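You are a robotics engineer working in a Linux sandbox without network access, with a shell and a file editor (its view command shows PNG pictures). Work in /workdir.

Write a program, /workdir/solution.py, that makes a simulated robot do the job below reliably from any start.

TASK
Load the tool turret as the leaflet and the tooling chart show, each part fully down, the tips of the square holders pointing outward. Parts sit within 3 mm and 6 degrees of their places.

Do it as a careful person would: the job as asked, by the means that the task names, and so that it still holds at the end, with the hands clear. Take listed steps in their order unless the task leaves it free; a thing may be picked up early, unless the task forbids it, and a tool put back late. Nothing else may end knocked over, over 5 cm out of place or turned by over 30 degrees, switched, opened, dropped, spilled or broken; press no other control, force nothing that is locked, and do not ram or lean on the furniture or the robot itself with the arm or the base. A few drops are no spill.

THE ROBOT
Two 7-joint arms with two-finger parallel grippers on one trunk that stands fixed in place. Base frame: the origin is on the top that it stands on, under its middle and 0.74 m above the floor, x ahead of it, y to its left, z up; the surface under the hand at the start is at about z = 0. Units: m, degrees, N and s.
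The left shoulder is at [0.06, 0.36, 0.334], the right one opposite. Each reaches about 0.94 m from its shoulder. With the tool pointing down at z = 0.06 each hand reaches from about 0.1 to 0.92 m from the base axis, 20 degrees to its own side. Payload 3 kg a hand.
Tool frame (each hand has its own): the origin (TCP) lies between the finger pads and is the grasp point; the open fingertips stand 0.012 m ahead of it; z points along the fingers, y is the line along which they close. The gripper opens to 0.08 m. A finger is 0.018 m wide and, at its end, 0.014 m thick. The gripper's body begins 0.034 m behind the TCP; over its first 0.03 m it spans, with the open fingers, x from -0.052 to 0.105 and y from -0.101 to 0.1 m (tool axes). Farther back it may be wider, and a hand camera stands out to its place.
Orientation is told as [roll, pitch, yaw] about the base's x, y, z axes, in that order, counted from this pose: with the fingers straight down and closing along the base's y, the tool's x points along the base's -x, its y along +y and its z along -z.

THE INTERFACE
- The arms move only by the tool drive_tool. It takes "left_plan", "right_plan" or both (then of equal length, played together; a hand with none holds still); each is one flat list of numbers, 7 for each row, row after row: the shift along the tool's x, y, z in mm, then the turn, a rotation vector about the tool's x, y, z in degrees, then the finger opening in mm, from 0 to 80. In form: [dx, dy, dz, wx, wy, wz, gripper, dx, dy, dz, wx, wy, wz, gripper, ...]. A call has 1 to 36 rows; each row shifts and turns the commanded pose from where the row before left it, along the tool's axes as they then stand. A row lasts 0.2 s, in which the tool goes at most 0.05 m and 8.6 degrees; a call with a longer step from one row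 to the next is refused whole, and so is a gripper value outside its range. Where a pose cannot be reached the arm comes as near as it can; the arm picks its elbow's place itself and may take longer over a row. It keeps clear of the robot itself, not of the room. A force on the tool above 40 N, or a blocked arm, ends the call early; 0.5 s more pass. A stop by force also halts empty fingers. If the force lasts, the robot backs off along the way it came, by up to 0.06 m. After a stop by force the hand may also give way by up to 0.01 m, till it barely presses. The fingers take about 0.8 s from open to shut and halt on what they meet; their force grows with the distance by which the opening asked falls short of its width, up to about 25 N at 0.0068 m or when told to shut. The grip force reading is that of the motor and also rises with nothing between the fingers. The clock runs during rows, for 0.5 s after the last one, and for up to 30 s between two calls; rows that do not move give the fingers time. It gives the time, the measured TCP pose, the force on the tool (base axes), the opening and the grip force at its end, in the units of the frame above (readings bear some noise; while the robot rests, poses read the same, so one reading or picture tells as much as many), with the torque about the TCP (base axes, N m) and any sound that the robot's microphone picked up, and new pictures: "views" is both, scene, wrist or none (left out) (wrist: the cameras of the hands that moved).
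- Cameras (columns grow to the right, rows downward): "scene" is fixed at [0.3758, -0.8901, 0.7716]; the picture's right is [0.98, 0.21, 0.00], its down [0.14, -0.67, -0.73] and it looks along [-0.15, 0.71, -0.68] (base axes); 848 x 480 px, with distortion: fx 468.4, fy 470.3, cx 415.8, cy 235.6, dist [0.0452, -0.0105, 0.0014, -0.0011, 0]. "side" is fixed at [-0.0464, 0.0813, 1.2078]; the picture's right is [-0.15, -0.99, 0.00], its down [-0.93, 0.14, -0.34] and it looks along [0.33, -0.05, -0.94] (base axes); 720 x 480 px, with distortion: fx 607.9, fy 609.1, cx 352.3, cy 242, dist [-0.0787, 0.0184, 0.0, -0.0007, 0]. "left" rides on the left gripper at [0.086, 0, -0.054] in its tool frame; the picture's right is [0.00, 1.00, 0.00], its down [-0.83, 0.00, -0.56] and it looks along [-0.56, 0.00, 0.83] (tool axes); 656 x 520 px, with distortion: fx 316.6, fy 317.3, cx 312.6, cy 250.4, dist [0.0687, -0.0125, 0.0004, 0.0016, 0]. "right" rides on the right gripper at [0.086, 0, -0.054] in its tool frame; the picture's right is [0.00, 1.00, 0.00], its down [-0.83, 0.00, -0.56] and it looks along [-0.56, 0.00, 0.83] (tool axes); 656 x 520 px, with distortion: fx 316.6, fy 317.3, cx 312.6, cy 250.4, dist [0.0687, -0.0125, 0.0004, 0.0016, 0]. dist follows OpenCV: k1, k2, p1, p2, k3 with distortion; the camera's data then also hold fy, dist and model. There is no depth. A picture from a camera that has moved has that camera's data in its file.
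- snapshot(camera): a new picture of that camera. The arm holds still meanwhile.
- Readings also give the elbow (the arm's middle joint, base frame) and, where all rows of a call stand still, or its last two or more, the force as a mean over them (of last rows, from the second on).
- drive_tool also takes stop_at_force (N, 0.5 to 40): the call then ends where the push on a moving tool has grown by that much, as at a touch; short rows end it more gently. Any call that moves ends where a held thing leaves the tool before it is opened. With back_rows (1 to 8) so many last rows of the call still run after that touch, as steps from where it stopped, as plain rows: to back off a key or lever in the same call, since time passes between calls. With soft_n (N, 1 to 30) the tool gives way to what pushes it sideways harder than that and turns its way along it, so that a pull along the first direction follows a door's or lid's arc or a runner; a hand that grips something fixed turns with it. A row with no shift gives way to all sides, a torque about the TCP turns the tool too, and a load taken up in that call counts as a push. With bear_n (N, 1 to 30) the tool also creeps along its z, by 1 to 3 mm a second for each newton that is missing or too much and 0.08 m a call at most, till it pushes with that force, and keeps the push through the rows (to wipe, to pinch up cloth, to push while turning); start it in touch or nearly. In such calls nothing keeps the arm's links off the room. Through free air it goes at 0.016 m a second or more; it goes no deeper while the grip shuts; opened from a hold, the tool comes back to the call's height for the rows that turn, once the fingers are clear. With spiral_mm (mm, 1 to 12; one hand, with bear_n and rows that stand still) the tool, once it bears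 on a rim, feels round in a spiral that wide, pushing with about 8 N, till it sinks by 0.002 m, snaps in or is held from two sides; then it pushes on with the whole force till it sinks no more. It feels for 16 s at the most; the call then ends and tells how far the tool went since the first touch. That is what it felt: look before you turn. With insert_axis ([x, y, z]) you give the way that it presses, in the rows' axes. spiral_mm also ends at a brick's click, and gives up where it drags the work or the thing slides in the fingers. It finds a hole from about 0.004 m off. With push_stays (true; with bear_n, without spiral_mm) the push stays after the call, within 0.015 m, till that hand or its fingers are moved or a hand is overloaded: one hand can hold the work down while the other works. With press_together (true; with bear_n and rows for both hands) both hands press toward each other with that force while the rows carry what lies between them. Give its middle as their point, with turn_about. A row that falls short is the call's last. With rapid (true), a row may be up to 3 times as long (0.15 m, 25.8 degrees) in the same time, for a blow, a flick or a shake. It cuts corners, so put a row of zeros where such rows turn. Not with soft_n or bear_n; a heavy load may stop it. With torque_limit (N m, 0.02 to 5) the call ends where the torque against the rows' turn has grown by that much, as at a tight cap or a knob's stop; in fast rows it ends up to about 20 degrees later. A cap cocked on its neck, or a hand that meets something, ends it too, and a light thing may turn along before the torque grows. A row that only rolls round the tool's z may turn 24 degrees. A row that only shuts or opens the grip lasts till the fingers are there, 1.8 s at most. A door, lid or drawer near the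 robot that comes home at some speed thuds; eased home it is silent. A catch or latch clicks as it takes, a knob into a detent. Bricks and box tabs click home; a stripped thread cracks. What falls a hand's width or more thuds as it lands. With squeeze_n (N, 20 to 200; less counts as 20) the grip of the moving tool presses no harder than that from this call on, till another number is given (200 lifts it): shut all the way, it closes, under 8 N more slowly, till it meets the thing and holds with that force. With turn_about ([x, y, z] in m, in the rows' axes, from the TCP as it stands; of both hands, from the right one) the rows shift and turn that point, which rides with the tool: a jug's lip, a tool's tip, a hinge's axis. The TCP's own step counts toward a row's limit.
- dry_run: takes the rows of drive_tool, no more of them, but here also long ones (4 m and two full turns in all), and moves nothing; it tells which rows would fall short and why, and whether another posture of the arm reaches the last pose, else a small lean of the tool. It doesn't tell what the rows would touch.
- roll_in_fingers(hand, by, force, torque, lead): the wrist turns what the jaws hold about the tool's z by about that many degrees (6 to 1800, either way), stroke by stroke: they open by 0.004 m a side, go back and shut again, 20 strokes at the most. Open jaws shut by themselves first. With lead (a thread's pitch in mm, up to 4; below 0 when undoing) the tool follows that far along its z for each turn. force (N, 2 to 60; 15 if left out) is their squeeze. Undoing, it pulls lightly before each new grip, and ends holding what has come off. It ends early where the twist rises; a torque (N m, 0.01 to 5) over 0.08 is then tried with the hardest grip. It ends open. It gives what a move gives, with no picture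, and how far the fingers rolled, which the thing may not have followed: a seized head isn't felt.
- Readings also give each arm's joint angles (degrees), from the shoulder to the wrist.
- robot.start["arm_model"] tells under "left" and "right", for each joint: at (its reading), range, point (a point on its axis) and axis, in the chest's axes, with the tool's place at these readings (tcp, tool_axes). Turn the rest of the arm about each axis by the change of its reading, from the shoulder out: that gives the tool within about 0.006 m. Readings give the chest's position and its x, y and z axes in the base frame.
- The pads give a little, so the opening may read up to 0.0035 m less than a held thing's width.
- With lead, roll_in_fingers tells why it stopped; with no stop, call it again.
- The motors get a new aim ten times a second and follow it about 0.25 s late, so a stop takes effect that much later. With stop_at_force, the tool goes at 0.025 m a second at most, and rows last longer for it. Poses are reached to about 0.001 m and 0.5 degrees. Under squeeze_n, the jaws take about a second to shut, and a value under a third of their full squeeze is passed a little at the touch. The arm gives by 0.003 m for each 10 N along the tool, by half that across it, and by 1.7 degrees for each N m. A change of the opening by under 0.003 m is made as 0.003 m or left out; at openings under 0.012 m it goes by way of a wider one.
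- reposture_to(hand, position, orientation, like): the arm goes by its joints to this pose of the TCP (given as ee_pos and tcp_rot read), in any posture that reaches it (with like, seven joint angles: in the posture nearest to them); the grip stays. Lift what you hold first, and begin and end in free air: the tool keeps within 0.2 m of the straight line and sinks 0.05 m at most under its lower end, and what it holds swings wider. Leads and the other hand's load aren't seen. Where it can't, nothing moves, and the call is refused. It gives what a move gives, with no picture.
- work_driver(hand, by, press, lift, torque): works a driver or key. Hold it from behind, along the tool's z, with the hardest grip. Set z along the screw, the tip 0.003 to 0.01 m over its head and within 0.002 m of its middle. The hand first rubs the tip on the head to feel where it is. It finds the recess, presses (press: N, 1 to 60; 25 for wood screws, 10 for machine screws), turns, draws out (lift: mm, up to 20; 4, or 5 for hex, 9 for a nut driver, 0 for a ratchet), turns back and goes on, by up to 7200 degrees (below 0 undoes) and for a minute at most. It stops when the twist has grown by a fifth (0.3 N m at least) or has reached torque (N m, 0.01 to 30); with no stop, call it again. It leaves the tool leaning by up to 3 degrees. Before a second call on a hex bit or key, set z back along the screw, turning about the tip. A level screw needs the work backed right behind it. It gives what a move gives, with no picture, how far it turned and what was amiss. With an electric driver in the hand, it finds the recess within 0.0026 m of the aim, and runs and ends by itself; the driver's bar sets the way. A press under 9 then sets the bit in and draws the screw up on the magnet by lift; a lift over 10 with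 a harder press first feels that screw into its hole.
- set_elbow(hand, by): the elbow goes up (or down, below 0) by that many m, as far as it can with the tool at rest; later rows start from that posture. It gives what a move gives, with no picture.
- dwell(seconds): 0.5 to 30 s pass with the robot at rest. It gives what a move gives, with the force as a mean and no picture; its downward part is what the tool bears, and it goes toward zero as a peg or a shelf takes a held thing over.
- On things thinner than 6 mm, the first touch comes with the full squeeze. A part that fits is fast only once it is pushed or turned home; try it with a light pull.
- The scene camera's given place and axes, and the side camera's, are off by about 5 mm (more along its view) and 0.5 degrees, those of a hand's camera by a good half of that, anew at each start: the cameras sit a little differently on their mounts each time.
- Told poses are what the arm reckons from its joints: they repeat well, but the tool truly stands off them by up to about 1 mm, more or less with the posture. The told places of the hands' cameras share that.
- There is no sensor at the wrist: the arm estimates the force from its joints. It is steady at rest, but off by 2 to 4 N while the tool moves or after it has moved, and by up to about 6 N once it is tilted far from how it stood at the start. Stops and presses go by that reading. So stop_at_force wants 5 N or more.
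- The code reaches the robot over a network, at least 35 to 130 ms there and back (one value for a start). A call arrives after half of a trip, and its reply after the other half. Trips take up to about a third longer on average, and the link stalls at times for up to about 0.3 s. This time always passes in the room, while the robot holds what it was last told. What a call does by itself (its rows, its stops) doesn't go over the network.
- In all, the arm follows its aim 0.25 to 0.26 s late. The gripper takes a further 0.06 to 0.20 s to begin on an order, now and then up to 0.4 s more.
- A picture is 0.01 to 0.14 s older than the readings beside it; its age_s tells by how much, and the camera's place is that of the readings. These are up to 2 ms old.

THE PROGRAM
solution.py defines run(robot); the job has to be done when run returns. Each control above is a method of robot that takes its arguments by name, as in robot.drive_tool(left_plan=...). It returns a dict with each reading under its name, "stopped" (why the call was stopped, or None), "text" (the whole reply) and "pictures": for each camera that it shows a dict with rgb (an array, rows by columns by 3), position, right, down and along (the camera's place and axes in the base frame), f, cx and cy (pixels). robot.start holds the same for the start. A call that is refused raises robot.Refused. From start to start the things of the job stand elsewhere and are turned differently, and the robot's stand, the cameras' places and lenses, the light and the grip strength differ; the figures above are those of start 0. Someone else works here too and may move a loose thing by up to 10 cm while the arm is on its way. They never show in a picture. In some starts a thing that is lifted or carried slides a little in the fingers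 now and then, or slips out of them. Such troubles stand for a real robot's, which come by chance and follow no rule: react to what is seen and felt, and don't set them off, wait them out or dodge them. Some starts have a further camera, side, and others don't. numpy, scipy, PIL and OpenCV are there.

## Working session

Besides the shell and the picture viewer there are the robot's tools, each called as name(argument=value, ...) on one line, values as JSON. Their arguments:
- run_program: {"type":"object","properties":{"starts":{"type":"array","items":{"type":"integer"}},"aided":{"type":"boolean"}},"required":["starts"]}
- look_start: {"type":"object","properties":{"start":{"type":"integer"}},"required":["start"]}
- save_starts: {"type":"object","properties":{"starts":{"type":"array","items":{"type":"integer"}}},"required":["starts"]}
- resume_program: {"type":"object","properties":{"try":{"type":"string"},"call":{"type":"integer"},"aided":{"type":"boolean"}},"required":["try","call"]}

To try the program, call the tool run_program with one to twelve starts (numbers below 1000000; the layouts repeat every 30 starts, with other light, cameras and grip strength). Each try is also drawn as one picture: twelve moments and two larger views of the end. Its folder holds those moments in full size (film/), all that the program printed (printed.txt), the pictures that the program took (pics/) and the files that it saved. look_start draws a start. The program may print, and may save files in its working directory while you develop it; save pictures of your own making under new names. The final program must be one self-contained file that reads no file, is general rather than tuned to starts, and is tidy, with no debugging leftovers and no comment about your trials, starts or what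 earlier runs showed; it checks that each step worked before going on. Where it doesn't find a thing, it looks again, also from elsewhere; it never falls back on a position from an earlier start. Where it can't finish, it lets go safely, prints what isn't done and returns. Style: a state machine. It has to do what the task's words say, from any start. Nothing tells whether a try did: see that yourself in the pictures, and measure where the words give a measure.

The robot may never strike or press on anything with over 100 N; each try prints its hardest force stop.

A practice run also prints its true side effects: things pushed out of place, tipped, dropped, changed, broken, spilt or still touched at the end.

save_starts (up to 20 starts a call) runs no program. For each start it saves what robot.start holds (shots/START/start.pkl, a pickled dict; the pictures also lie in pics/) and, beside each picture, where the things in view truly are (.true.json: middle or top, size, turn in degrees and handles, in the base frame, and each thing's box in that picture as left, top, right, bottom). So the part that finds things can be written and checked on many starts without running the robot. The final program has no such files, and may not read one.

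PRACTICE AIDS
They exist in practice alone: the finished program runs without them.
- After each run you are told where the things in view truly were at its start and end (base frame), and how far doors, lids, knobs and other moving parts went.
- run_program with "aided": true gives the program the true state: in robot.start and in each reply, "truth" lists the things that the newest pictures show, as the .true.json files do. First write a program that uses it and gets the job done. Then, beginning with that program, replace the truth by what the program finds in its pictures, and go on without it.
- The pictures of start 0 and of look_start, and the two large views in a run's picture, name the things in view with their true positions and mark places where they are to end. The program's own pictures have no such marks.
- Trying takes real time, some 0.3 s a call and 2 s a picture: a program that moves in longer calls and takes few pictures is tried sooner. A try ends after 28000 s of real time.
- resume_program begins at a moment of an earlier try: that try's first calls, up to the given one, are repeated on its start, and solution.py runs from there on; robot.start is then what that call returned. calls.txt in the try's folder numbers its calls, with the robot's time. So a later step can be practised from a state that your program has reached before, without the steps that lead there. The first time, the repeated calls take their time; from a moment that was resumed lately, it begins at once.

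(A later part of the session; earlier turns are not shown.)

View /workdir/view/b.png

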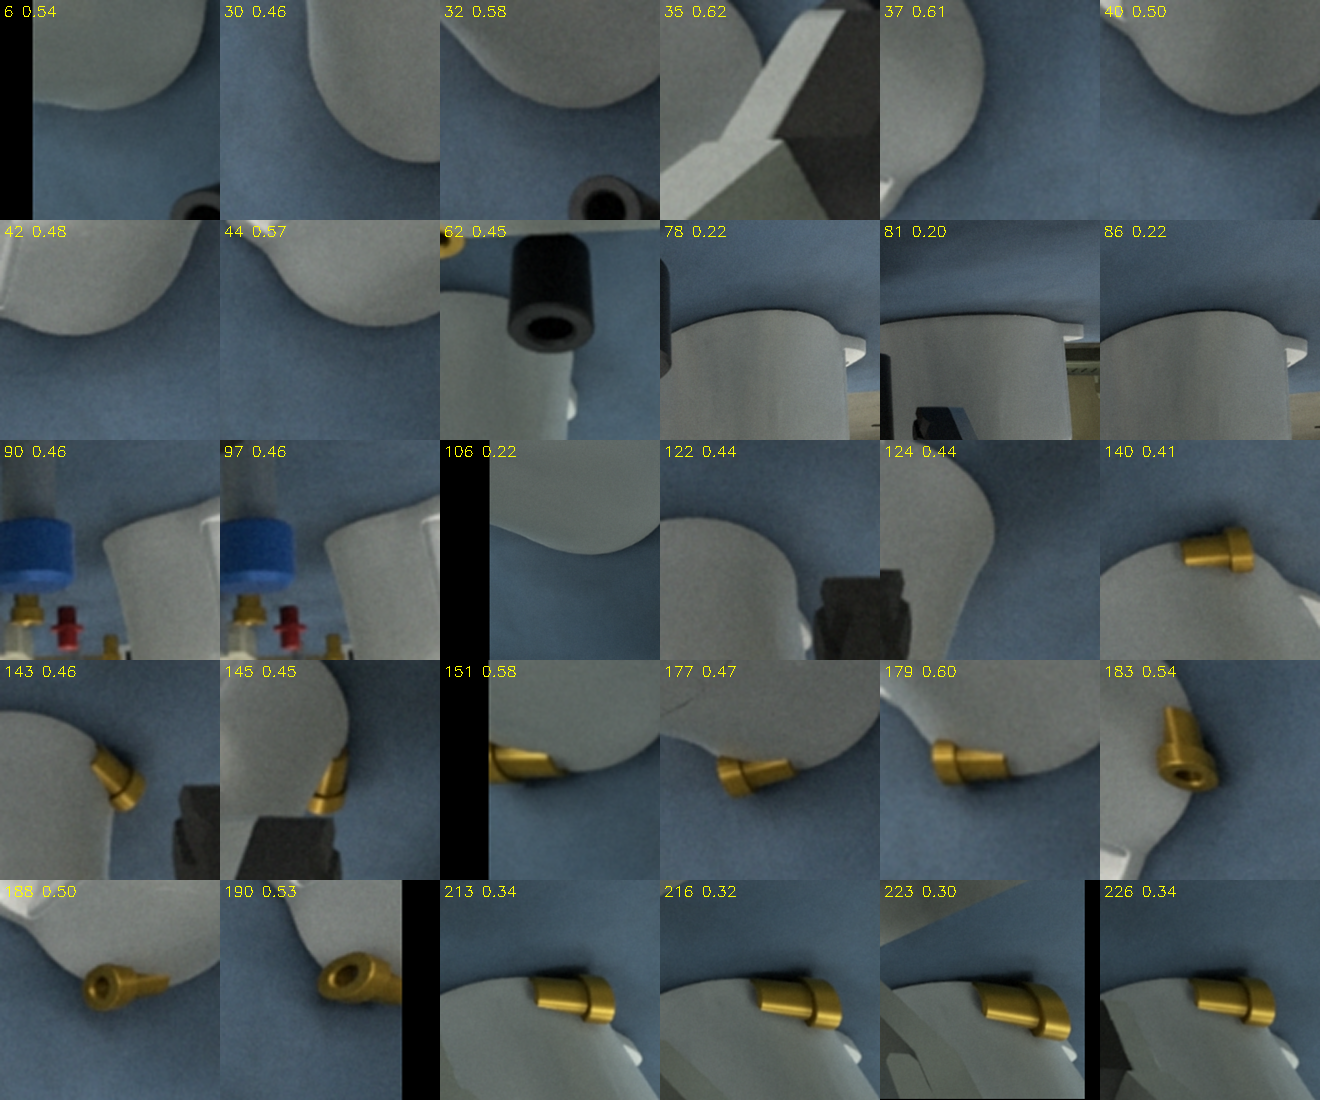

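View /workdir/view/a.png

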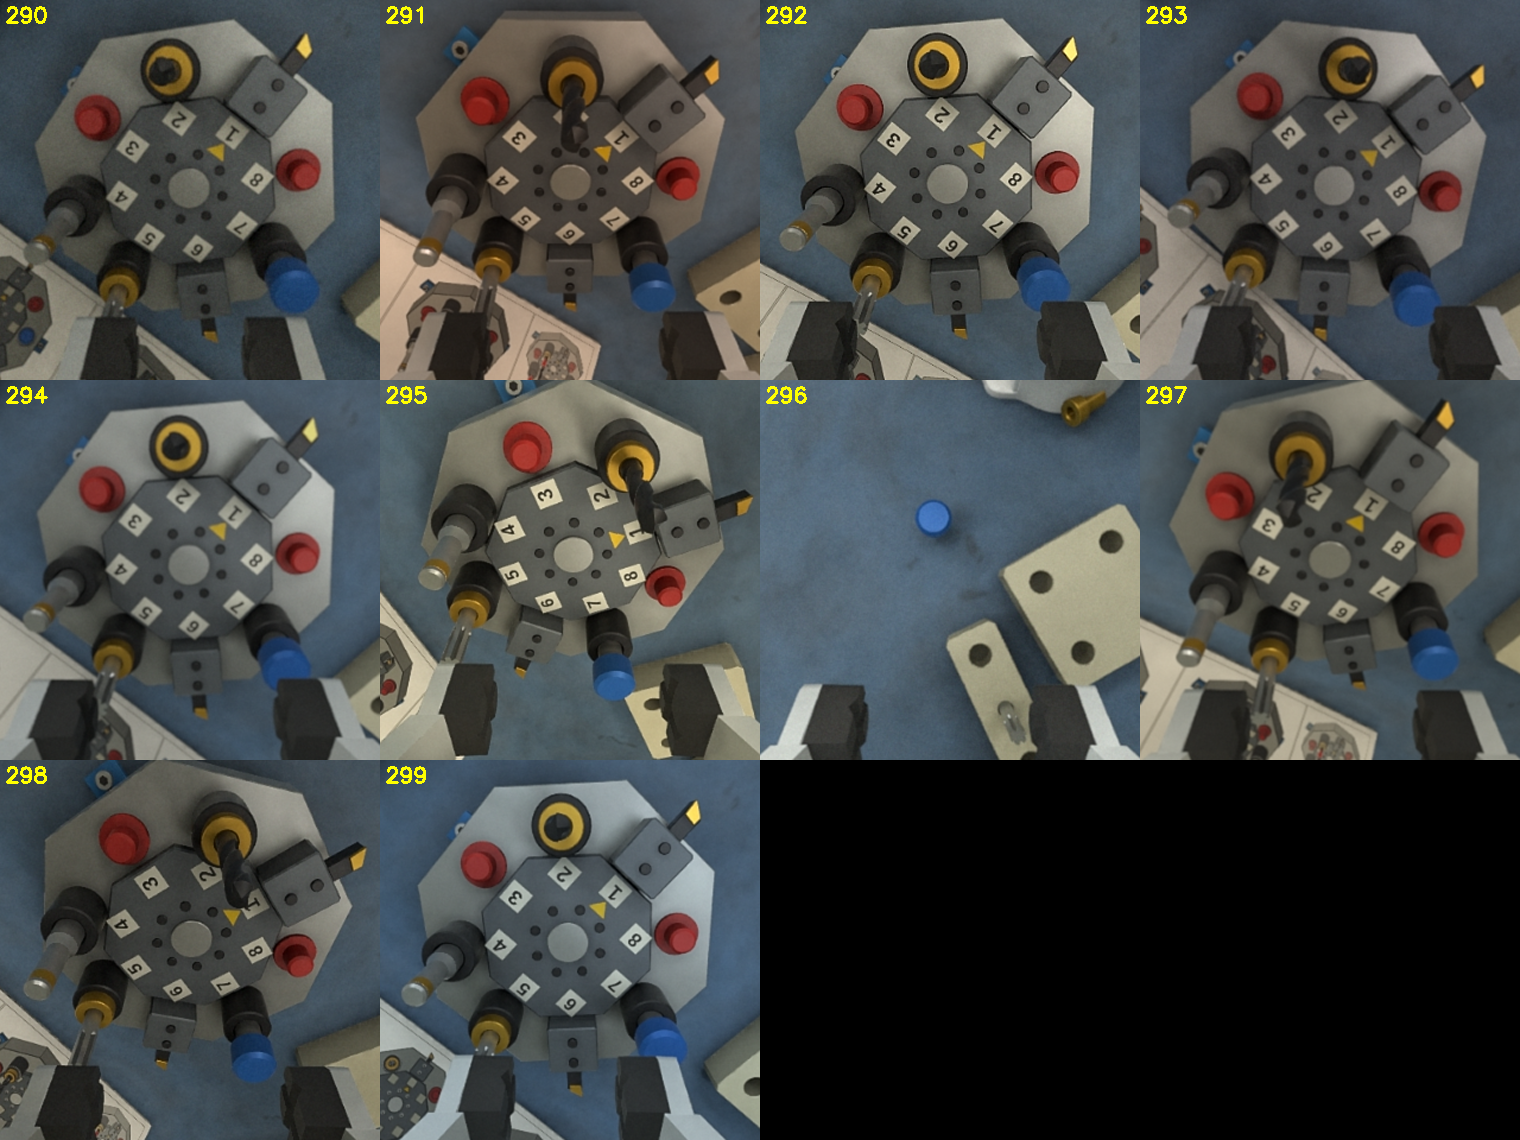

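```bash
cd /workdir/src && wc -l *.py && cat p7_planning.py
```

```text
    19 p0_head.py
   160 p1_geometry.py
   218 p2_things.py
   151 p3_arm.py
   309 p4_vision.py
   466 p5_scene.py
   205 p6_motion.py
   352 p7_planning.py
    61 p8_looking.py
   342 p9_machine.py
  2283 total


# ---------------------------------------------------------------------------------- planning

Grip = namedtuple("Grip", "cost pose width")              # pose: the tool in the part's frame
Stance = namedtuple("Stance", "cost tool hover")          # hover: the joints with the tool risen
Plan = namedtuple("Plan", "cost arm part width pick goal job", defaults=[None])      # a nudge: width 0, goal a shift
EASY, HARD, NUDGE = 5.5, 11, 15                           # costs: taken at once; worth avoiding; that of a nudge
RISE, STRIDE = 0.075, 0.025
PLAY = 0.003                                              # the least gap between an open finger and its part
Mesh = namedtuple("Mesh", "slant spins")                  # grips slant by so many degrees past each multiple of 15
COARSE = Mesh(0, 24)
MESHES = [COARSE, Mesh(5, 72), Mesh(10, 72), Mesh(0, 72)]


@functools.cache
def grips(kind, slant):
    """The ways to hold a part of that kind: both pads meet it well, and nothing else of the hand does."""
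    shape, found = Thing(kind), []
    for hold in kind.holds:
        offsets = sorted({sign * offset for offset in hold.offsets for sign in (1, -1)})
        pads = np.array([[(x, y, z) for x in (-0.006, 0, 0.006) for z in (-0.003, 0.003, 0.009)]
                         for y in (-hold.width / 2, hold.width / 2)])
        tilts = rad(np.arange(-180, 180, 15) + slant)
        for height, offset, way, tilt in itertools.product(hold.heights, offsets, hold.ways, tilts):
            past_axis = 0.009 * (abs(np.sin(tilt)) + abs(np.cos(tilt))) - abs(offset)
            if kind.symmetric and way is ENDWISE:
                if offset < 0 or abs(tilt - np.pi / 2) > 0.01:
                    continue
            elif offset * np.sin(tilt) < -1e-6 or (kind.symmetric and past_axis < 0.0035):
                continue
            for flip in range(1 if kind.symmetric else 2):
                pose = (frame(height * Z, way) @ frame(offset * X, turn(1, tilt) @ DOWN @ turn(2, flip * np.pi))
                        @ frame(-PAD * Z))
                if (shape.distance(apply(pose, pads)).min(1).max() < 0.0021
                        and shape.distance(apply(pose, BODY_POINTS)).min() > 0.004
                        and shape.distance(apply(pose, finger_points(hold.width + 0.002))).min() > 0.0009):
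                    sight = (pose @ CAMERA)[:3, 3] - pose[:3, 3]
                    hidden = kind.length * sum(abs(sight[2]) > share * norm(sight) for share in (0.85, 0.94))
                    cost = 0.25 * hold.heights.index(height) + 80 * abs(offset) + 2 * (way is ENDWISE) + 15 * hidden
                    found.append(Grip(cost, pose, hold.width))
    return found


def cheapest(options):
    return min(filter(None, options), key=lambda option: option.cost, default=None)


def lean_cost(tools):
    return 1.5 * np.arccos(np.clip(-tools[..., 2, 2], -1, 1)) ** 2


def holding(kind, poses, grip, mesh=COARSE):
    """The tool poses with which the grip holds a part at any of these poses."""
    spins = spun(np.linspace(0, 2 * np.pi, mesh.spins if kind.symmetric else 1, endpoint=False))
    return (np.reshape(poses, (-1, 1, 4, 4)) @ spins @ grip).reshape(-1, 4, 4)


def ranked(kind, *ends, mesh=COARSE):
    """The grips worth trying for a part that has to be held at these poses, each after its least cost."""
    bounds = [(grip.cost + sum(lean_cost(holding(kind, poses, grip.pose)).min() for poses in ends), grip)
              for grip in grips(kind, mesh.slant)]
    return sorted((pair for pair in bounds if pair[0] < 7), key=lambda pair: pair[0])


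def hand_costs(tools, width, things, leeway=0.0):
    """The cost of coming down to each tool pose with the fingers just open; inf where there is no room."""
    costs, tight = np.where(tools[:, 2, 2] < 0.05, lean_cost(tools), np.inf), np.zeros(len(tools), bool)
    for height, weight in ((0, 1), (0.02, 0), (RISE, 0.3)):
        for points, wanted, scale in ((finger_points(width + 2 * PLAY), 0.0012, 0.002), (BODY_POINTS, 0.006, 0.006)):
            free = np.isfinite(costs)
            gaps = clearance(things, apply(shifted(tools[free], height * Z), points),
                             enough=wanted + 4 * scale) + leeway
            costs[free] += np.where(gaps > wanted / 4,
                                    2 * weight * np.exp(np.minimum((wanted - gaps) / scale, 1)), np.inf)
            tight[free] |= gaps < wanted
    return costs + 7 * tight


def opening_for(tool, width, things):
    """The opening that shares the room fairly between the part and its neighbours."""
    for play in (0.008, 0.006, 0.0045):
        points = apply(shifted(tool, 0.004 * Z), finger_points(width + 2 * play))
        if clearance(things, points[None] + (0, 0, 0))[0] > 0.7 * play:
            return width + 2 * play
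    return width + 2 * PLAY


def ways_to_let_go(kind):
    """The ways to rest, from upright on, and a slant from which a part that stood on its head tips onto its side."""
    return sorted(kind.rests + [turn(1, rad(30)) @ kind.rests[1]], key=lambda axes: -axes[2, 2])


def pushers(part, way):
    """Tool poses with the fingers together, low behind a part that is to be pushed that way; and their costs."""
    pitches, yaws = np.reshape(np.meshgrid(rad([0, 20, -20, 42, -42]), np.arange(12) * np.pi / 6), (2, -1))
    tools = frame(axes=tool_axes(pitches, yaws + np.arctan2(way[1], way[0])))
    tools = shifted(tools, -0.006 * tools[:, :3, 2])
    heights = apply(part.pose, part.kind.vertices)[:, 2]
    tips = heights.min() + np.clip(np.ptp(heights) / 2 - 0.005, 0.003, 0.012)
    tools[:, 2, 3] += tips - apply(tools, finger_points(2 * PLAY))[..., 2].min(1)
    starts, costs = [], []
    for aside in np.array([0, 0.25, -0.25, 0.6, -0.6]) * part.kind.size:
        line = part.middle + aside * np.cross(Z, way) - np.arange(0.09, 0, -0.002)[:, None] * way
        gaps = part.distance(line)
        for gap in (0.014, 0.021) if gaps.min() < 0.006 else ():
            starts.append(line[np.argmax(gaps < gap)] * (1, 1, 0))
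            costs.append(0.5 * np.sin(2 * yaws) ** 2 + 4 * abs(aside) / part.kind.size)
    return shifted(tools, np.array(starts)[:, None]).reshape(-1, 4, 4), np.ravel(costs)


class Planner:
    """Chooses arms, grips and postures for looking and for carrying."""

    def __init__(self, rig):
        self.rig, self.scene = rig, rig.scene
        self.assessed = set()                             # parts known to stay within easy reach
        self.known_picks = defaultdict(dict)              # by part, mesh and grip, while the scene stays as it is
        self.failed = []                                  # tool poses at which a grip went wrong
        self.shifts = Counter()                           # how often each part was set aside

    def stance(self, arm, tools, costs, near, things, rise=RISE):
        """The cheapest free posture for one of the tool poses from which the tool can rise; or None."""
        free = np.flatnonzero(np.isfinite(costs))
        postures = [arm.postures(tool, 110 if len(free) < 8 else 50) for tool in tools[free]]
        which = np.repeat(free, [len(joints) for joints in postures])
        joints = np.vstack(postures + [np.zeros((0, 7))])

        def strain(joints):
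            return (np.exp(-abs(arm.slack(joints)) / 0.12).sum(-1) + 0.12 * norm((joints - HOME) * JOINT_WEIGHTS)
                    + 0.07 * joints[..., 2] ** 2 + 0.05 * joints[..., 4] ** 2
                    + 0.1 * norm((joints - near) * JOINT_WEIGHTS))

        order = np.argsort(costs[which] + 2 * strain(joints))
        for first in range(0, min(len(order), 600), 100):
            batch = order[first:first + 100]
            room = self.rig.link_room(arm, joints[batch], things, PARK)
            batch, room = batch[room > 0], room[room > 0]
            if not len(batch):
                continue
            way = arm.follow(joints[batch], [shifted(tools[which[batch]], z * Z) for z in np.linspace(0, rise, 4)])
            room = np.minimum(room, self.rig.link_room(arm, way[:, -1], things, PARK))
            swing = norm(np.diff(way, axis=1)).max(1)
            good = (room > 0) & (arm.slack(way).min((1, 2)) > rad(3)) & (swing < 0.22)
            for barred in arm.barred:
                good &= norm(way[:, -1] - barred) > 0.8
            totals = (costs[which[batch]] + strain(way[:, 0]) + strain(way[:, -1]) + np.exp(-abs(room) / 0.012)
                      + 10 * np.maximum(swing - 0.1, 0))
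            if good.any():
                best = np.where(good, totals, np.inf).argmin()
                return Stance(totals[best], tools[which[batch[best]]], way[best, -1])
        return None

    def viewpoint(self, arm, tools):
        """A stance for the first of the tool poses, or one that costs clearly less; or None."""
        tools = np.reshape(tools, (-1, 4, 4))
        free = clearance(self.scene.things, apply(tools, HAND_BALLS), HAND_RADII) > 0.015
        costs = np.where(free, 0.02 * np.arange(len(tools)), np.inf)
        return self.stance(arm, tools, costs, arm.joints, self.scene.things, 0)

    def picks(self, part, grip, things, mesh=COARSE):
        """The stances, by arm, in which the part can be taken with the grip."""
        tools = holding(part.kind, part.pose, grip.pose, mesh)
        costs = hand_costs(tools, grip.width, things)
        for tool in self.failed:
            costs += 4 * (norm(apply(tools, HAND_BALLS) - apply(tool, HAND_BALLS)).max(1) < 0.02)
        stances = {arm: self.stance(arm, tools, costs, arm.joints, things) for arm in self.rig.arms}
        return {arm: stance for arm, stance in stances.items() if stance}

    def effort(self, part, things):
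        """The cost of picking the part up among these things, unless it is plainly easy."""
        least = np.inf
        for bound, grip in ranked(part.kind, part.pose):
            if bound > least - 0.8 or least < 2:
                break
            least = min([least] + [grip.cost + stance.cost for stance in self.picks(part, grip, things).values()])
        return least

    def handy(self, part, things):
        """Whether a part that lies among these things is easy to stand up."""
        return any(stance.cost < 4.5 for _, grip in ranked(part.kind, part.pose, np.eye(4))[:4]
                   for stance in self.picks(part, grip, things).values())

    def carry(self, part, goals, mesh):
        """The cheapest plan to take the part to the first of the goals that is easy to get to; or None.

        Each goal is one or more poses that are equally good.
        """
        things, picks, best = self.scene.without(part), self.known_picks[part, mesh], None
        for goal in goals:
            for bound, grip in ranked(part.kind, part.pose, goal, mesh=mesh):
                if best and bound > best.cost - 1.2:
                    break
                if id(grip) not in picks:
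                    picks[id(grip)] = self.picks(part, grip, things, mesh)
                starts = {arm: start for arm, start in picks[id(grip)].items()
                          if not best or grip.cost + start.cost < best.cost - 1}
                if not starts:
                    continue
                tools = holding(part.kind, goal, grip.pose)
                costs = hand_costs(tools, grip.width, things)
                for arm, start in starts.items():
                    end = self.stance(arm, tools, costs, start.hover, things)
                    if end and (not best or grip.cost + start.cost + end.cost < best.cost):
                        best = Plan(grip.cost + start.cost + end.cost, arm, part, grip.width, start, goal)
            if best and best.cost - best.pick.cost < EASY:
                break
        return best

    def set_down(self, arm, goal):
        """The stance in which the arm's load is at the goal; or None."""
        tools = holding(arm.load.kind, goal, inverse(arm.load.pose))
        costs = hand_costs(tools, round(arm.opening, 3), self.scene.things, 0.0015)
        return self.stance(arm, tools, costs, arm.joints, self.scene.things)

    def openness(self, part, places):
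        """The room for the part at these places, and their merit, which also counts reach and the bench's edge."""
        inside = -self.scene.bench.kind.key.sideways(places)
        room = np.min([thing.distance(places) for thing in self.scene.without(part)] + [inside - 0.05], 0)
        reach = np.min([abs(norm(places[:, :2] - arm.shoulder[:2]) - 0.42) for arm in self.rig.arms], 0)
        chance = self.scene.chance.normal(0, 0.004, len(places))
        return room, np.minimum(room, 0.14) - 0.3 * (np.maximum(reach - 0.08, 0) + np.maximum(0.3 - inside, 0)) + chance

    def rests(self, part, ways):
        """Goals where a part can be set aside in the open, for each of the ways in which it may be turned."""
        kind, things = part.kind, self.scene.without(part)
        places = at_height(np.mgrid[0.16:0.56:0.02, -0.8:0.8:0.02].reshape(2, -1).T, 0.02)
        room, merit = self.openness(part, places)
        away = norm(places[:, :2] - part.middle[:2])
        merit = np.where((room < kind.size + 0.01) | (away < 0.05), -np.inf, merit - 0.04 * away)
        spots = []
        while len(spots) < 5 and np.isfinite(merit.max()):
            spots.append(places[merit.argmax(), :2])
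            merit[norm(places[:, :2] - spots[-1]) < 0.12] = -np.inf
        for axes in ways:
            standing = abs(axes[2, 2]) > 0.99
            yaws = np.arange(1 if standing and kind.symmetric else 8) * np.pi / 4
            goals = [kind.resting(spot, turn(2, yaws) @ axes) for spot in spots]
            if not standing:
                yield from filter(len, (poses[[self.handy(Thing(kind, pose), things) for pose in poses]]
                                        for poses in goals))
            if not standing or kind.length < 10 * kind.shank.radius:
                yield from goals
            if axes[2, 2] > 0.99:
                yield from (seat @ spun(yaws) for seat in self.scene.free_seats(kind, HOLDER_STAND, TOOL_STAND))

    def in_the_way(self, seat, loose):
        """The loose parts that keep a part from coming down onto its seat."""
        points = np.vstack([apply(shifted(seat.pose, z * Z), seat.kind.surface) for z in (0, 0.03, 0.06)])
        return [part for part in loose if part.distance(points).min() < 0.002]

    def rescue(self, part, seats, fixed):
        """A plan to set the part aside, if what goes into the turret before it would hem it in; or None."""
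        last = max(index for index, (kind, _) in enumerate(JOBS) if kind is part.kind)
        future = list(seats.values())[:max(last, len(STEPS[0]))]
        near = min(norm(other.middle - part.middle) for other in future) < 0.2
        later = self.effort(part, fixed + future) if near else 0
        if later < 4 or self.effort(part, fixed) >= later - 1.5:
            self.assessed.add(part)
        elif self.effort(part, self.scene.without(part)) < later - 1:
            return self.aside(part, COARSE)
        return None

    def aside(self, part, mesh):
        """A plan to set the part aside, as upright as it fairly can be; or None."""
        plans, ways = [], [axes for axes in ways_to_let_go(part.kind) if axes[2, 2] > part.axis[2] - 0.1]
        if self.shifts[part] < 4 and not self.scene.carries(part):
            for _, goals in itertools.groupby(self.rests(part, ways), lambda goal: round(goal[0, 2, 2], 1)):
                plans += filter(None, [self.carry(part, goals, mesh)])
                if plans and plans[-1].cost < HARD + self.shifts[part]:
                    return plans[-1]
        return cheapest(plans)

    def outlook(self, part, way):
        """What it would cost to get at the part after a push, and whether there is room for it."""
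        things, pose = self.scene.without(part), shifted(part.pose, way)
        room, merit = self.openness(part, part.middle[None] + way)
        if room[0] < 0.005 or clearance(things, apply(pose, part.kind.surface)[None])[0] < -0.008:
            return np.inf
        handy = defaultdict(list)
        for grip in (grip for grip in grips(part.kind, COARSE.slant) if grip.cost < 0.9):
            handy[grip.width] += [tool for tool in holding(part.kind, pose, grip.pose) if tool[2, 2] < -0.95]
        ease = min([12] + [hand_costs(np.array(tools), width, things).min() for width, tools in handy.items() if tools])
        returns = sum(norm(part.middle + way - place) < 0.02 for place in self.scene.in_vain)
        return ease - 60 * merit[0] + 12 * norm(way) + 3 * returns

    def nudge(self, part):
        """A plan to push a part that is hard to grip toward the open; or None."""
        things, options = self.scene.without(part), []
        for way in at_height(circle(1, 16, self.scene.chance.random()), 0):
            outlooks = itertools.takewhile(np.isfinite,
                                           (self.outlook(part, steps * STRIDE * way) for steps in range(1, 7)))
            options += [(outlook, tuple(way), steps) for steps, outlook in enumerate(outlooks, 1)]

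        @functools.cache
        def hands(way, steps):
            tools, costs = hands(way, steps - 1) if steps else pushers(part, np.array(way))
            here = hand_costs(shifted(tools, steps * STRIDE * np.array(way)), 0, things + [part] * (not steps))
            costs = np.maximum(costs, here + (0 if steps else costs))
            return tools[np.isfinite(costs)], costs[np.isfinite(costs)]

        for _, way, steps in sorted(options):
            plans, push = [], steps * STRIDE * np.array(way)
            for arm in self.rig.arms:
                if start := self.stance(arm, *hands(way, steps), arm.joints, things):
                    path = arm.follow(start.hover, [start.tool, *between(start.tool, shifted(start.tool, push), 6)])
                    if arm.slack(path).min() > rad(2) and self.rig.link_room(arm, path, things, PARK).min() > 0:
                        plans.append(Plan(NUDGE + 0.1 * start.cost, arm, part, 0, start, push))
            if plans:
                return cheapest(plans)
        return None

    def options(self, pairs, loose, seats, mesh):
        """Plans for the pairs of job and part, or to set parts aside; and the parts that hold the work up."""
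        plans, obstacles = [], []
        for job, part in pairs:
            blocking = self.in_the_way(seats[job], [other for other in loose if other is not part])
            obstacles += blocking
            if not blocking and not self.scene.carries(part) and (plan := self.carry(part, [seats[job].pose], mesh)):
                plans.append(plan._replace(job=job))
                if plan.cost < EASY:
                    break
        wanted = [part for part in loose if any(part is other for _, other in pairs)]
        near = [other for part in wanted + [seats[job] for job, _ in pairs] for other in loose
                if norm(other.middle - part.middle) < 0.12]
        for part in dict.fromkeys(obstacles + wanted + near):
            if any(plan.cost < HARD for plan in plans):
                break
            if not (plans and self.shifts[part] and part.axis[2] > 0.99):
                plans += filter(None, [self.aside(part, mesh)])
        return plans, obstacles + wanted

    def next_carry(self, jobs, placed):
        """A plan that does one of the jobs, or else makes way for one; or None."""
        self.known_picks.clear()
        seats = loaded(self.scene.all(TURRET)[0], placed)
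        loose = [part for part in self.scene.all(*PARTS) if part not in placed.values()]
        loose.sort(key=lambda part: -round(part.axis[2], 1))
        for part in loose:
            if part not in self.assessed and (plan := self.rescue(part, seats, self.scene.without(*loose))):
                return plan
        pairs = [(job, part) for job in jobs for part in loose if part.kind is job[0]]
        plans = []
        for mesh in MESHES:
            more, stuck = self.options(pairs, loose, seats, mesh)
            plans += more
            if any(plan.cost < HARD for plan in plans):
                break
        for part in stuck:
            if not any(plan.cost < NUDGE + 2 for plan in plans) and not self.scene.carries(part):
                plans += filter(None, [self.nudge(part)])
        return cheapest(plans)
```

```bash
cd /workdir/src && cat p9_machine.py
```

```text
# ------------------------------------------------------------------------- the state machine

State = enum.Enum("State", "SURVEY CHOOSE APPROACH NUDGE GRIP LIFT CARRY ALIGN LOWER RELEASE "
                           "RECOVER REVIEW INSPECT LET_GO DONE")
IN_HAND, BELOW = 0.13, 0.22                               # how far a part is from the camera
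MOST_TROUBLES, MOST_CARRIES, MOST_SEARCHES, MOST_ATTEMPTS = 30, 70, 3, 4


class Loader:
    """Each state is the method of that name; it checks its own result and returns the next state."""

    def __init__(self, robot):
        self.rig = Rig(robot)
        self.scene = self.rig.scene
        self.planner = Planner(self.rig)
        self.eyes = Eyes(self.planner)
        self.arm = self.rig.arms[0]
        self.plan = None                                  # the carry in hand
        self.target = None                                # the tool pose that the hand is making for
        self.doubt = None                                 # the place to look at after a trouble
        self.doubted = []                                 # places where a thing was missed, and looked for since
        self.retaken = Counter()                          # by kind, how often a load was hard to make out
        self.troubles = self.carries = self.searches = self.attempts = self.new_aims = 0
        self.inspected = False

    def run(self):
        state = State.SURVEY
        while state is not State.DONE:
            try:
                trace("state", state.name)
                state = getattr(self, state.name.lower())()
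            except (Trouble, self.rig.robot.Refused, ValueError, LookupError, cv2.error) as trouble:
                print(f"{state.name.lower()}: {trouble}")
                trace("trouble", type(trouble).__name__, str(trouble), __import__("traceback").format_exc())
                self.troubles += 1
                if state in (State.GRIP, State.NUDGE):
                    self.planner.failed.append(self.target)
                state = (State.DONE if state is State.LET_GO else
                         State.RECOVER if self.troubles < MOST_TROUBLES else State.LET_GO)
        placed = self.scene.placed()
        undone = [f"{kind.name} in station {station}" for kind, station in JOBS if (kind, station) not in placed]
        print("Not done: " + ", ".join(undone) if undone else "The turret is loaded.")

    def survey(self):
        """Draws the hands up and back, then finds all things, and how the cameras sit on the hands."""
        self.scene.things[:] = self.scene.all(MAST, FOOT) + [UNSEEN]
        for arm in self.rig.arms:
            self.rig.rise(arm, 0.34 - arm.pose[2, 3])
            if arm.pose[0, 3] > 0.56:
                self.rig.advance(arm, shifted(arm.pose, (0.54 - arm.pose[0, 3]) * X), 0.03)
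        views = self.eyes.everywhere(scatter=min(self.troubles, 1))
        self.scene.things.remove(UNSEEN)
        self.scene.balance(views)
        self.scene.find_bench(views)
        self.scene.search_furniture(views)
        if any(self.scene.missing()[kind] for kind in (TURRET, *BOARDS)):
            self.scene.bench = None
            raise Trouble("the turret or a board is not to be seen")
        self.scene.calibrate(views)
        self.scene.prop_boards(views)
        self.scene.search_parts(views)
        hub = self.scene.all(TURRET)[0].middle
        for arm in self.rig.arms[::-1]:
            views += self.eyes.around(hub, 0.22, arm)
        self.scene.calibrate(views)
        for part in self.scene.all(*PARTS):
            self.scene.confirm(part, views)
        self.doubt = hub
        return State.REVIEW if self.scene.missing() else State.CHOOSE

    def choose(self):
        """Plans the next carry for the first step of the leaflet that is not done."""
        placed = self.scene.placed()
        steps = [[job for job in step if job not in placed] for step in STEPS]
        if not any(steps):
            return State.LET_GO if self.inspected else State.INSPECT
        jobs = next(filter(None, steps))
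        self.plan = self.planner.next_carry(jobs, placed)
        trace("plan", self.plan)
        if self.plan and self.carries < MOST_CARRIES:
            self.arm, self.inspected = self.plan.arm, False
            return State.APPROACH
        self.searches += 1
        self.doubt = None
        for arm in self.rig.arms:
            arm.barred.clear()
        for part in self.scene.all(*dict(jobs)):
            if self.searches == 2 and part not in placed.values():
                self.scene.forget(part)
        return State.REVIEW if self.searches <= MOST_SEARCHES and not self.plan else State.LET_GO

    def sight(self, view):
        """Checks the part before the hand and its neighbours; tells by how far the aim had to change."""
        part, before = self.plan.part, self.plan.part.pose
        missed = [part] if view.shows(part, self.scene.things) and not self.scene.confirm(part, [view]) else []
        for thing in missed + self.scene.gone(view):
            if all(norm(thing.middle - place) > 0.006 for place in self.doubted):
                self.doubted.append(thing.middle)
                self.doubt = thing.middle
                raise Trouble(f"a {thing.kind.name} is not where it was")
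        aim, self.target = self.target, part.pose @ inverse(before) @ self.target
        return norm(self.target[:3, 3] - aim[:3, 3]) + 0.01 * norm(rotvec(self.target[:3, :3] @ aim[:3, :3].T))

    def approach(self):
        """Brings the open hand over the part, and looks whether it is still there."""
        arm, part = self.arm, self.plan.part
        self.target, self.doubt = self.plan.pick.tool, part.middle
        self.rig.park(self.rig.other(arm))
        width = self.plan.width
        self.rig.set_fingers(arm, opening_for(self.target, width, self.scene.without(part)) if width else 2 * PLAY)
        try:
            self.rig.travel(arm, self.plan.pick.hover)
        except NoWay:
            return State.CHOOSE
        self.carries += 1
        change = self.sight(self.eyes.snap(arm, BELOW))
        cramped = np.isinf(hand_costs(self.target[None], width, self.scene.without(part), 0.0005 * self.new_aims)[0])
        if cramped or change > 0.004 * (1 + self.new_aims):
            self.new_aims += 1
            return State.CHOOSE
        return State.GRIP if width else State.NUDGE

    def nudge(self):
        """Comes down behind a part that is hemmed in and pushes it gently toward the open; then seeks it anew."""
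        arm, part, push = self.arm, self.plan.part, self.plan.goal
        self.rig.glide(arm, shifted(self.target, RISE * Z))
        self.rig.glide(arm, self.target, 0.005, force=7)
        self.rig.feel(arm, shifted(self.target, push), 0.004, 7)
        self.scene.forget(part)
        self.doubt = part.middle + (arm.pose - self.target)[:3, 3]
        self.rig.rise(arm, RISE)
        return State.REVIEW

    def grip(self):
        """Comes down round the part, shuts the fingers, lightly at first, and checks their opening."""
        arm, part = self.arm, self.plan.part
        self.rig.glide(arm, shifted(self.target, RISE * Z))
        self.rig.glide(arm, self.target, 0.005, force=7)
        view = self.eyes.snap(arm, IN_HAND)
        correction = self.sight(view)
        inverted = self.scene.upside_down(part, view)
        if inverted:
            part.pose = part.pose @ STOPPER.end_for_end
        if inverted or correction > 0.012:
            self.rig.rise(arm, RISE)
            return State.CHOOSE
        if correction > 0.001:
            self.rig.glide(arm, self.target, 0.003, force=7)
        opening = arm.asked
        self.rig.set_fingers(arm, self.plan.width - 0.002)
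        self.rig.set_fingers(arm, 0)
        trace("grip", part, self.plan.width, arm.opening)
        if not -0.0035 < arm.opening - self.plan.width < 0.002:
            self.rig.set_fingers(arm, opening)
            self.scene.forget(part)
            raise Trouble(f"the fingers did not close on the {part.kind.name}")
        self.scene.things.remove(part)
        arm.load = Thing(part.kind, inverse(self.target) @ part.pose)
        self.attempts = self.new_aims = 0
        return State.LIFT

    @property
    def wary(self):
        """Whether the load has to be set down in the open and taken anew."""
        return self.attempts > MOST_ATTEMPTS

    def measure(self, view):
        """Sees how the load lies in the fingers, and tells whether that is much as before and plain to see."""
        load, axis = self.arm.load, self.arm.load.axis
        edges = self.scene.measure(load, view, self.attempts > 1).edges
        swung = angle_between(load.axis, axis) > rad(15)
        unsure = (edges < 0.6 or view.end_on(Thing(load.kind, view.tool @ load.pose)) if swung
                  else edges < 0.36 and self.retaken[load.kind] < 2)
        if unsure and not self.wary:
            self.retaken[load.kind] += not swung
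            self.attempts = MOST_ATTEMPTS + 1
        return not swung and not self.wary

    def lift(self):
        """Lifts the part clear and looks how it lies in the fingers."""
        arm, part = self.arm, self.plan.part
        self.rig.rise(arm, RISE)
        self.check_hold()
        view = self.eyes.snap(arm, IN_HAND)
        self.measure(view)
        if self.scene.upside_down(Thing(part.kind, view.tool @ arm.load.pose), view):
            part.pose, arm.load.pose = part.pose @ STOPPER.end_for_end, arm.load.pose @ STOPPER.end_for_end
        return State.CARRY

    def carry(self):
        """Takes the load over its goal; failing that, or after mishaps, over a place where it can be set aside."""
        arm, plan = self.arm, self.plan
        self.attempts += 1
        ways = ways_to_let_go(plan.part.kind) + [DOWN @ arm.load.pose[:3, :3]]
        for goal in itertools.chain([plan.goal], self.planner.rests(plan.part, ways), [plan.part.pose]):
            if self.wary and self.scene.socketed(np.reshape(goal, (-1, 4, 4))[0]):
                continue
            for _ in range(3):
                stance = self.planner.set_down(arm, goal)
                if not stance:
                    break
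                with contextlib.suppress(NoWay):
                    self.rig.travel(arm, stance.hover)
                    self.plan = plan._replace(goal=stance.tool @ arm.load.pose,
                                              job=plan.job if goal is plan.goal else None)
                    return State.ALIGN
        arm.barred.clear()
        raise Trouble(f"there is no place for the {plan.part.kind.name}")

    def aim(self):
        """Sees where the load is in the fingers and where its seat is; tells whether the stance still suits."""
        arm, goal = self.arm, self.plan.goal
        self.check_hold()
        before, view = goal @ inverse(arm.load.pose), self.eyes.snap(arm, IN_HAND)
        error = np.zeros(3)
        if self.plan.job:
            error = self.scene.register(view, Thing(arm.load.kind, view.tool @ arm.load.pose))
        self.measure(view)
        self.target = shifted(goal @ inverse(arm.load.pose), error)
        if self.wary and self.scene.socketed(goal):
            return False
        change = norm(apply(self.target, BODY_POINTS) - apply(before, BODY_POINTS)).max()
        return change < 0.008 or self.attempts > 2 * MOST_ATTEMPTS

    def align(self):
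        """Brings the load in line with its goal, and down to just above a socket."""
        arm = self.arm
        if not self.aim():
            return State.CARRY
        self.rig.glide(arm, shifted(self.target, RISE * Z))
        if self.scene.socketed(self.plan.goal):
            heights = np.arange(0, RISE, 0.002)
            gaps = clearance(self.scene.things,
                             apply(shifted(self.plan.goal, heights[:, None] * Z), arm.load.kind.shank.vertices))
            near = heights[min(np.argmax(gaps > 0.008) or len(heights), len(heights) - 1)]
            self.rig.glide(arm, shifted(self.target, near * Z), 0.005, force=8)
            if not self.aim():
                self.rig.rise(arm, RISE - near)
                return State.CARRY
            self.rig.glide(arm, shifted(self.target, near * Z), 0.003)
        return State.LOWER

    def lower(self):
        """Sets the load down till it bears; at a socket, feels for the hole if it stops on the rim."""
        arm = self.arm
        if self.press() > 0.003 and self.scene.socketed(self.plan.goal):
            down = (-arm.pose[2, :3]).tolist()
            self.rig.command("drive_tool", **{f"{arm.name}_plan": [0.0] * 14}, bear_n=8, spiral_mm=4, insert_axis=down)
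            if (short := self.press()) > 0.003:
                raise Trouble(f"the {arm.load.kind.name} stops {short * 1000:.0f} mm short")
            if not self.measure(self.eyes.snap(arm, IN_HAND)):
                raise Trouble(f"the {arm.load.kind.name} may have swung in the fingers")
        return State.RELEASE

    def press(self):
        """Goes straight down until the load bears; tells how far it is from being fully down."""
        arm = self.arm
        depth = arm.pose[2, 3] - self.target[2, 3] + (0.012 if self.wary else 0.002)
        self.check_hold()
        self.rig.feel(arm, shifted(arm.pose, -depth * Z), 0.0025, 10 if self.plan.job else 7)
        trace("lower", None, arm.pose[2, 3] - self.target[2, 3], np.zeros(3))
        self.check_hold()
        return arm.pose[2, 3] - self.target[2, 3]

    def release(self):
        """Lets go, rises, and looks whether the part stays as it was set."""
        arm, part = self.arm, self.plan.part
        self.rig.set_fingers(arm, opening_for(arm.pose, round(arm.opening, 3), self.scene.things))
        arm.load, part.pose = None, self.plan.goal
        self.doubt = part.middle
        self.scene.things.append(part)
        self.planner.shifts[part] += not self.plan.job
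        self.rig.rise(arm, RISE)
        view = self.eyes.snap(arm, BELOW)
        if self.plan.job:
            self.scene.register(view, part)
            self.searches = 0
        verdict = view.shows(part, self.scene.things) and self.scene.confirm(part, [view])
        return State.CHOOSE if verdict and verdict.edges > (0.4 if self.plan.job else 0.5) else State.REVIEW

    def holds(self):
        return self.arm.load is not None and self.arm.opening > 0.008

    def check_hold(self):
        if not self.holds():
            raise Trouble(f"the {self.arm.load.kind.name} slipped out")

    def recover(self):
        """Gets the hand clear after a trouble; a part that is still held is carried on."""
        arm = self.arm
        if self.scene.bench is None:
            return State.SURVEY
        if self.holds():
            self.rig.rise(arm, 0.14 - (arm.pose @ arm.load.pose)[2, 3])
            self.attempts += 1
            self.measure(self.eyes.snap(arm, IN_HAND))
            return State.CARRY
        if arm.load:
            arm.load, self.doubt = None, arm.pose[:3, 3] * (1, 1, 0)
        self.rig.rise(arm, 0.22 - arm.pose[2, 3])
        return State.REVIEW

    def review(self):
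        """Looks again where there is doubt; for what stays missing, over the whole bench and at likely places."""
        views, visited = [], []
        self.scene.hints.clear()
        if self.doubt is not None:
            views = self.eyes.close_up(self.doubt, 0.28)
            self.scene.review(views)
        if self.scene.missing() or not views:
            self.scene.review(views + self.eyes.everywhere(scatter=1))
        while len(visited) < 3 and (place := self.scene.best_hint(visited)) is not None:
            visited.append(place)
            self.scene.review(self.eyes.close_up(place, 0.24), lenient=True)
        trace("review", self.scene)
        return State.CHOOSE

    def inspect(self):
        """Looks at the loaded turret from all sides."""
        hub = self.scene.all(TURRET)[0].middle + 0.05 * Z
        self.scene.review([view for arm in self.rig.arms for view in self.eyes.around(hub, 0.28, arm)])
        self.inspected = True
        return State.CHOOSE

    def let_go(self):
        """Sets down what is still held, and takes both hands away."""
        arm = self.arm
        if self.holds():
            self.rig.feel(arm, shifted(arm.pose, -arm.pose[2, 3] * Z), 0.005, 7)
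            self.rig.set_fingers(arm, arm.opening + 2 * PLAY)
        arm.load = None
        for arm in (arm, self.rig.other(arm)):
            self.rig.rise(arm, 0.22 - arm.pose[2, 3])
            with contextlib.suppress(NoWay):
                self.rig.park(arm)
        return State.DONE


def run(robot):
    Loader(robot).run()
```

```bash
cd /workdir/src && cat p6_motion.py
```

```text
# ------------------------------------------------------------------------------------ motion

HOME = rad([-12, -33, -2, 146, -1, 67, -13])
PARK = rad([-65, -30, 0, 135, 0, 75, -13])
UNFOLDED = rad([-15, 0, 110])                             # joints 2 to 4 where the wrist has room to turn over
JOINT_WEIGHTS = np.array([1, 1, 0.8, 0.8, 0.4, 0.4, 0.25])
TRAVEL_GAP, LINK_GAP = 0.018, 0.012


class Trouble(Exception):
    """A step did not go as planned."""


class NoWay(Trouble):
    """An arm cannot get to a posture; nothing was touched."""


class Rig:
    """The robot, and the moves that keep it clear of the scene."""

    def __init__(self, robot):
        self.robot = robot
        self.arms = [Arm(name, robot.start) for name in ("left", "right")]
        self.scene = Scene(self.arms)

    def other(self, arm):
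        return self.arms[arm is self.arms[0]]

    def command(self, control, **arguments):
        """Runs a control and tells why it was stopped, if it was."""
        reply = getattr(self.robot, control)(**arguments)
        for arm in self.arms:
            arm.read(reply)
        return reply["stopped"]

    def drive(self, arm, goal, step=0.03, **options):
        """Takes the tool straight to the goal, and tells why it was stopped, if it was."""
        offset = inverse(arm.pose) @ goal
        count = int(max(norm(offset[:3, 3]) / step, norm(rotvec(offset[:3, :3])) / rad(6))) + 1
        way = np.concatenate([arm.pose[None], between(arm.pose, goal, count)])
        steps = inverse(way[:-1]) @ way[1:]
        rows = np.c_[steps[:, :3, 3] * 1000, np.degrees(rotvec(steps[:, :3, :3])), np.full(count, arm.asked * 1000)]
        for first in range(0, count, 36):
            stopped = self.command("drive_tool", **{f"{arm.name}_plan": rows[first:first + 36].ravel().tolist()},
                                   **options)
            if stopped:
                return stopped
        return None

    def feel(self, arm, goal, step, force):
        """A straight move that ends at a touch. The force reading drifts, so a stop has to repeat."""
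        for attempt in range(4):
            before = arm.pose
            stopped = self.drive(arm, goal, step, stop_at_force=force)
            if not stopped or norm(arm.pose[:3, 3] - goal[:3, 3]) < 0.004 or "left the tool" in stopped:
                break
            if attempt and norm(arm.pose[:3, 3] - before[:3, 3]) < 0.002:
                break
        return stopped

    def glide(self, arm, goal, step=0.03, force=None):
        """A straight move that has to arrive."""
        stopped = self.feel(arm, goal, step, force) if force else self.drive(arm, goal, step)
        if norm(arm.pose[:3, 3] - goal[:3, 3]) > 0.003:
            if stopped:
                raise Trouble(f"the {arm.name} hand was stopped on its way")
            arm.barred.append(arm.joints)
            raise NoWay(f"the {arm.name} hand does not reach")

    def advance(self, arm, goal, step, **options):
        """A straight move toward the goal, as far as the arm follows freely; tells why it was stopped, if it was."""
        poses = between(arm.pose, goal, 8)
        way = arm.follow(arm.joints, poses)
        room = self.link_room(arm, way, self.scene.things, self.other(arm).joints)
        free = np.cumprod((arm.slack(way).min(1) > rad(1)) & (room > min(room[0], 0) - 0.004)).sum()
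        return self.drive(arm, poses[free - 1], step, **options) if free else None

    def rise(self, arm, height):
        """Lifts the tool by that much; at a slant if the arm will not go straight up and is still hemmed in."""
        top = shifted(arm.pose, height * Z)
        if height < 0.002 or self.advance(arm, top, 0.015):
            return
        slants = list(shifted(top, at_height(np.vstack([circle(0.012, 8), circle(0.03, 8)]), 0)))
        while slants and top[2, 3] - arm.pose[2, 3] > max(height / 2, 0.02) and self.room(arm, arm.joints[None]) < 0:
            gaps = [self.hand_gap(arm, between(arm.pose, goal, 8), 0.004).sum() - 0.1 * norm((goal - top)[:3, 3])
                    for goal in slants]
            self.advance(arm, slants.pop(np.argmax(gaps)), 0.005, stop_at_force=8)

    def set_fingers(self, arm, opening):
        arm.asked = min(opening, WIDEST)
        self.command("drive_tool", **{f"{arm.name}_plan": [0.0] * 6 + [arm.asked * 1000]})

    def link_room(self, arm, joints, things, other_joints):
        """By how much the links in each posture are farther from everything than they must be."""
        balls, others = arm.balls(joints), self.other(arm).balls(other_joints)
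        apart = (norm(balls[:, 6:, None] - others) - BALL_RADII[6:, None] - BALL_RADII).min((1, 2))
        clear = clearance(things, balls[:, MOVING_LINKS], BALL_RADII[MOVING_LINKS], 0.08)
        return np.min([clear - LINK_GAP, apart - 0.02, arm.own_gap(balls) + 0.002], 0)

    def hand_gap(self, arm, tools, enough):
        """The gap round the hand, with its fingers and its load, at each tool pose."""
        points = [BODY_POINTS, finger_points(round(arm.opening, 3))]
        if arm.load:
            points.append(apply(arm.load.pose, arm.load.kind.surface))
        return clearance(self.scene.things, apply(tools, np.vstack(points)[::2]), enough=enough)

    def room(self, arm, joints):
        """By how much the whole arm in each posture is farther from everything than it must be to travel."""
        return np.minimum(self.hand_gap(arm, arm.tool(joints), TRAVEL_GAP + 0.01) - TRAVEL_GAP,
                          self.link_room(arm, joints, self.scene.things, self.other(arm).joints))

    def route(self, arm, goal, shunned):
        """Postures that lead to the goal on free straight joint moves: a lazily checked road map."""
        nodes = np.array([arm.joints, goal])
        least = np.minimum(self.room(arm, nodes) - 0.006, 0)
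        verdicts = {}

        def free(i, j):
            if (i, j) not in verdicts:
                share = np.linspace(0, 1, int(norm((nodes[i] - nodes[j]) * JOINT_WEIGHTS) / 0.035) + 3)
                limit = sum(least[k] * np.clip(1 - abs(share - at) * len(share) / 6, 0, 1)
                            for k, at in ((i, 0), (j, 1)) if k < 2)
                way = nodes[i] + share[:, None] * (nodes[j] - nodes[i])
                verdicts[i, j] = (not any(norm(way - joints).min() < 0.1 for joints in shunned)
                                  and all((self.room(arm, way[k::3]) >= (limit + 0 * share)[k::3]).all()
                                          for k in range(3)))
            return verdicts[i, j]

        raised = [arm.follow(joints, between(pose, shifted(pose, 0.18 * Z), 6))[[0, 1, 3, 5]]
                  for joints, pose in zip(nodes, arm.tool(nodes))]
        unfolded = [np.r_[share * joints[0], UNFOLDED, joints[4:]] for share in (0, 0.6, 1) for joints in nodes]
        fresh = np.vstack(raised + unfolded + [HOME, PARK])
        for spread in (0.2, 0.3, 0.4, 0.5, 0.6, 0.7):
            fresh = fresh[(arm.slack(fresh).min(1) > rad(3)) & (abs(fresh[:, 1]) > rad(3))
                          & (self.room(arm, fresh) > 0)]
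            nodes = np.vstack([nodes, fresh])
            costs = norm((nodes[:, None] - nodes) * JOINT_WEIGHTS) + 0.3
            for _ in range(60):
                for (i, j), verdict in verdicts.items():
                    costs[i, j] = costs[j, i] = costs[i, j] * verdict
                before = dijkstra(costs, indices=1, return_predecessors=True)[1]
                path = [0]
                while before[path[-1]] >= 0:
                    path.append(before[path[-1]])
                if path[-1] != 1:
                    break
                if all(free(*sorted(pair)) for pair in zip(path, path[1:])):
                    return nodes[path[1:]]
            mix = self.scene.chance.dirichlet([0.3] * 5, 24) @ np.array([nodes[0], goal, HOME, *unfolded[:2]])
            fresh = mix + self.scene.chance.normal(0, spread, mix.shape)
        arm.barred.append(goal)
        raise NoWay(f"no free way for the {arm.name} arm")

    def legs(self, arm, start, end):
        """Splits a joint move into legs on which the tool goes nearly straight.

        The robot tilts a load the shortest way, whatever the joints would do; so that way has to be theirs, too.
        """
        tools = arm.tool(np.linspace(start, end, 9))
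        straight = np.linspace(tools[0], tools[-1], 9)
        bulge = norm((tools - straight)[:, :3, 3]).max()
        sag = straight[:, 2, 3].min() - tools[:, 2, 3].min()
        sway = angle_between(tools[4, 2, :3], straight[4, 2, :3]) if arm.load else 0
        if bulge < 0.09 and sag < 0.025 and sway < rad(2.5) and abs(end - start).max() < rad(110):
            return [end]
        return self.legs(arm, start, (start + end) / 2) + self.legs(arm, (start + end) / 2, end)

    def travel(self, arm, goal):
        """Takes the arm to a posture through free air."""
        shunned = []
        for _ in range(7):
            path = [arm.joints, *self.route(arm, goal, shunned)]
            for joints in [leg for pair in zip(path, path[1:]) for leg in self.legs(arm, *pair)]:
                if not self.hop(arm, joints):
                    shunned.append((arm.joints + joints) / 2)
                    break
                if abs(arm.joints - joints).max() > rad(12):
                    break
            errors = norm(arm.balls(arm.joints) - arm.balls(goal))
            if errors[MOVING_LINKS].max() < 0.06 and errors[-len(HAND_BALLS):].max() < 0.01:
                return
        arm.barred.append(goal)
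        raise NoWay(f"the {arm.name} arm does not get to its posture")

    def hop(self, arm, joints):
        """One leg of a travel, by the joints or else straight; tells whether the robot took it."""
        pose = arm.tool(joints)
        angles = Rotation.from_matrix(pose[:3, :3] @ DOWN).as_euler("xyz", True)
        try:
            stopped = self.command("reposture_to", hand=arm.name, position=pose[:3, 3].tolist(),
                                   orientation=angles.tolist(), like=np.degrees(joints).tolist())
        except self.robot.Refused:
            way = arm.follow(arm.joints, between(arm.pose, pose, 24))
            if arm.slack(way).min() < rad(1) or self.room(arm, way).min() < -0.006:
                return False
            stopped = self.drive(arm, pose)
        if stopped:
            raise Trouble(f"the {arm.name} arm was stopped ({stopped})")
        return True

    def park(self, arm):
        if abs(arm.joints - PARK).max() > rad(20):
            self.travel(arm, PARK)
```

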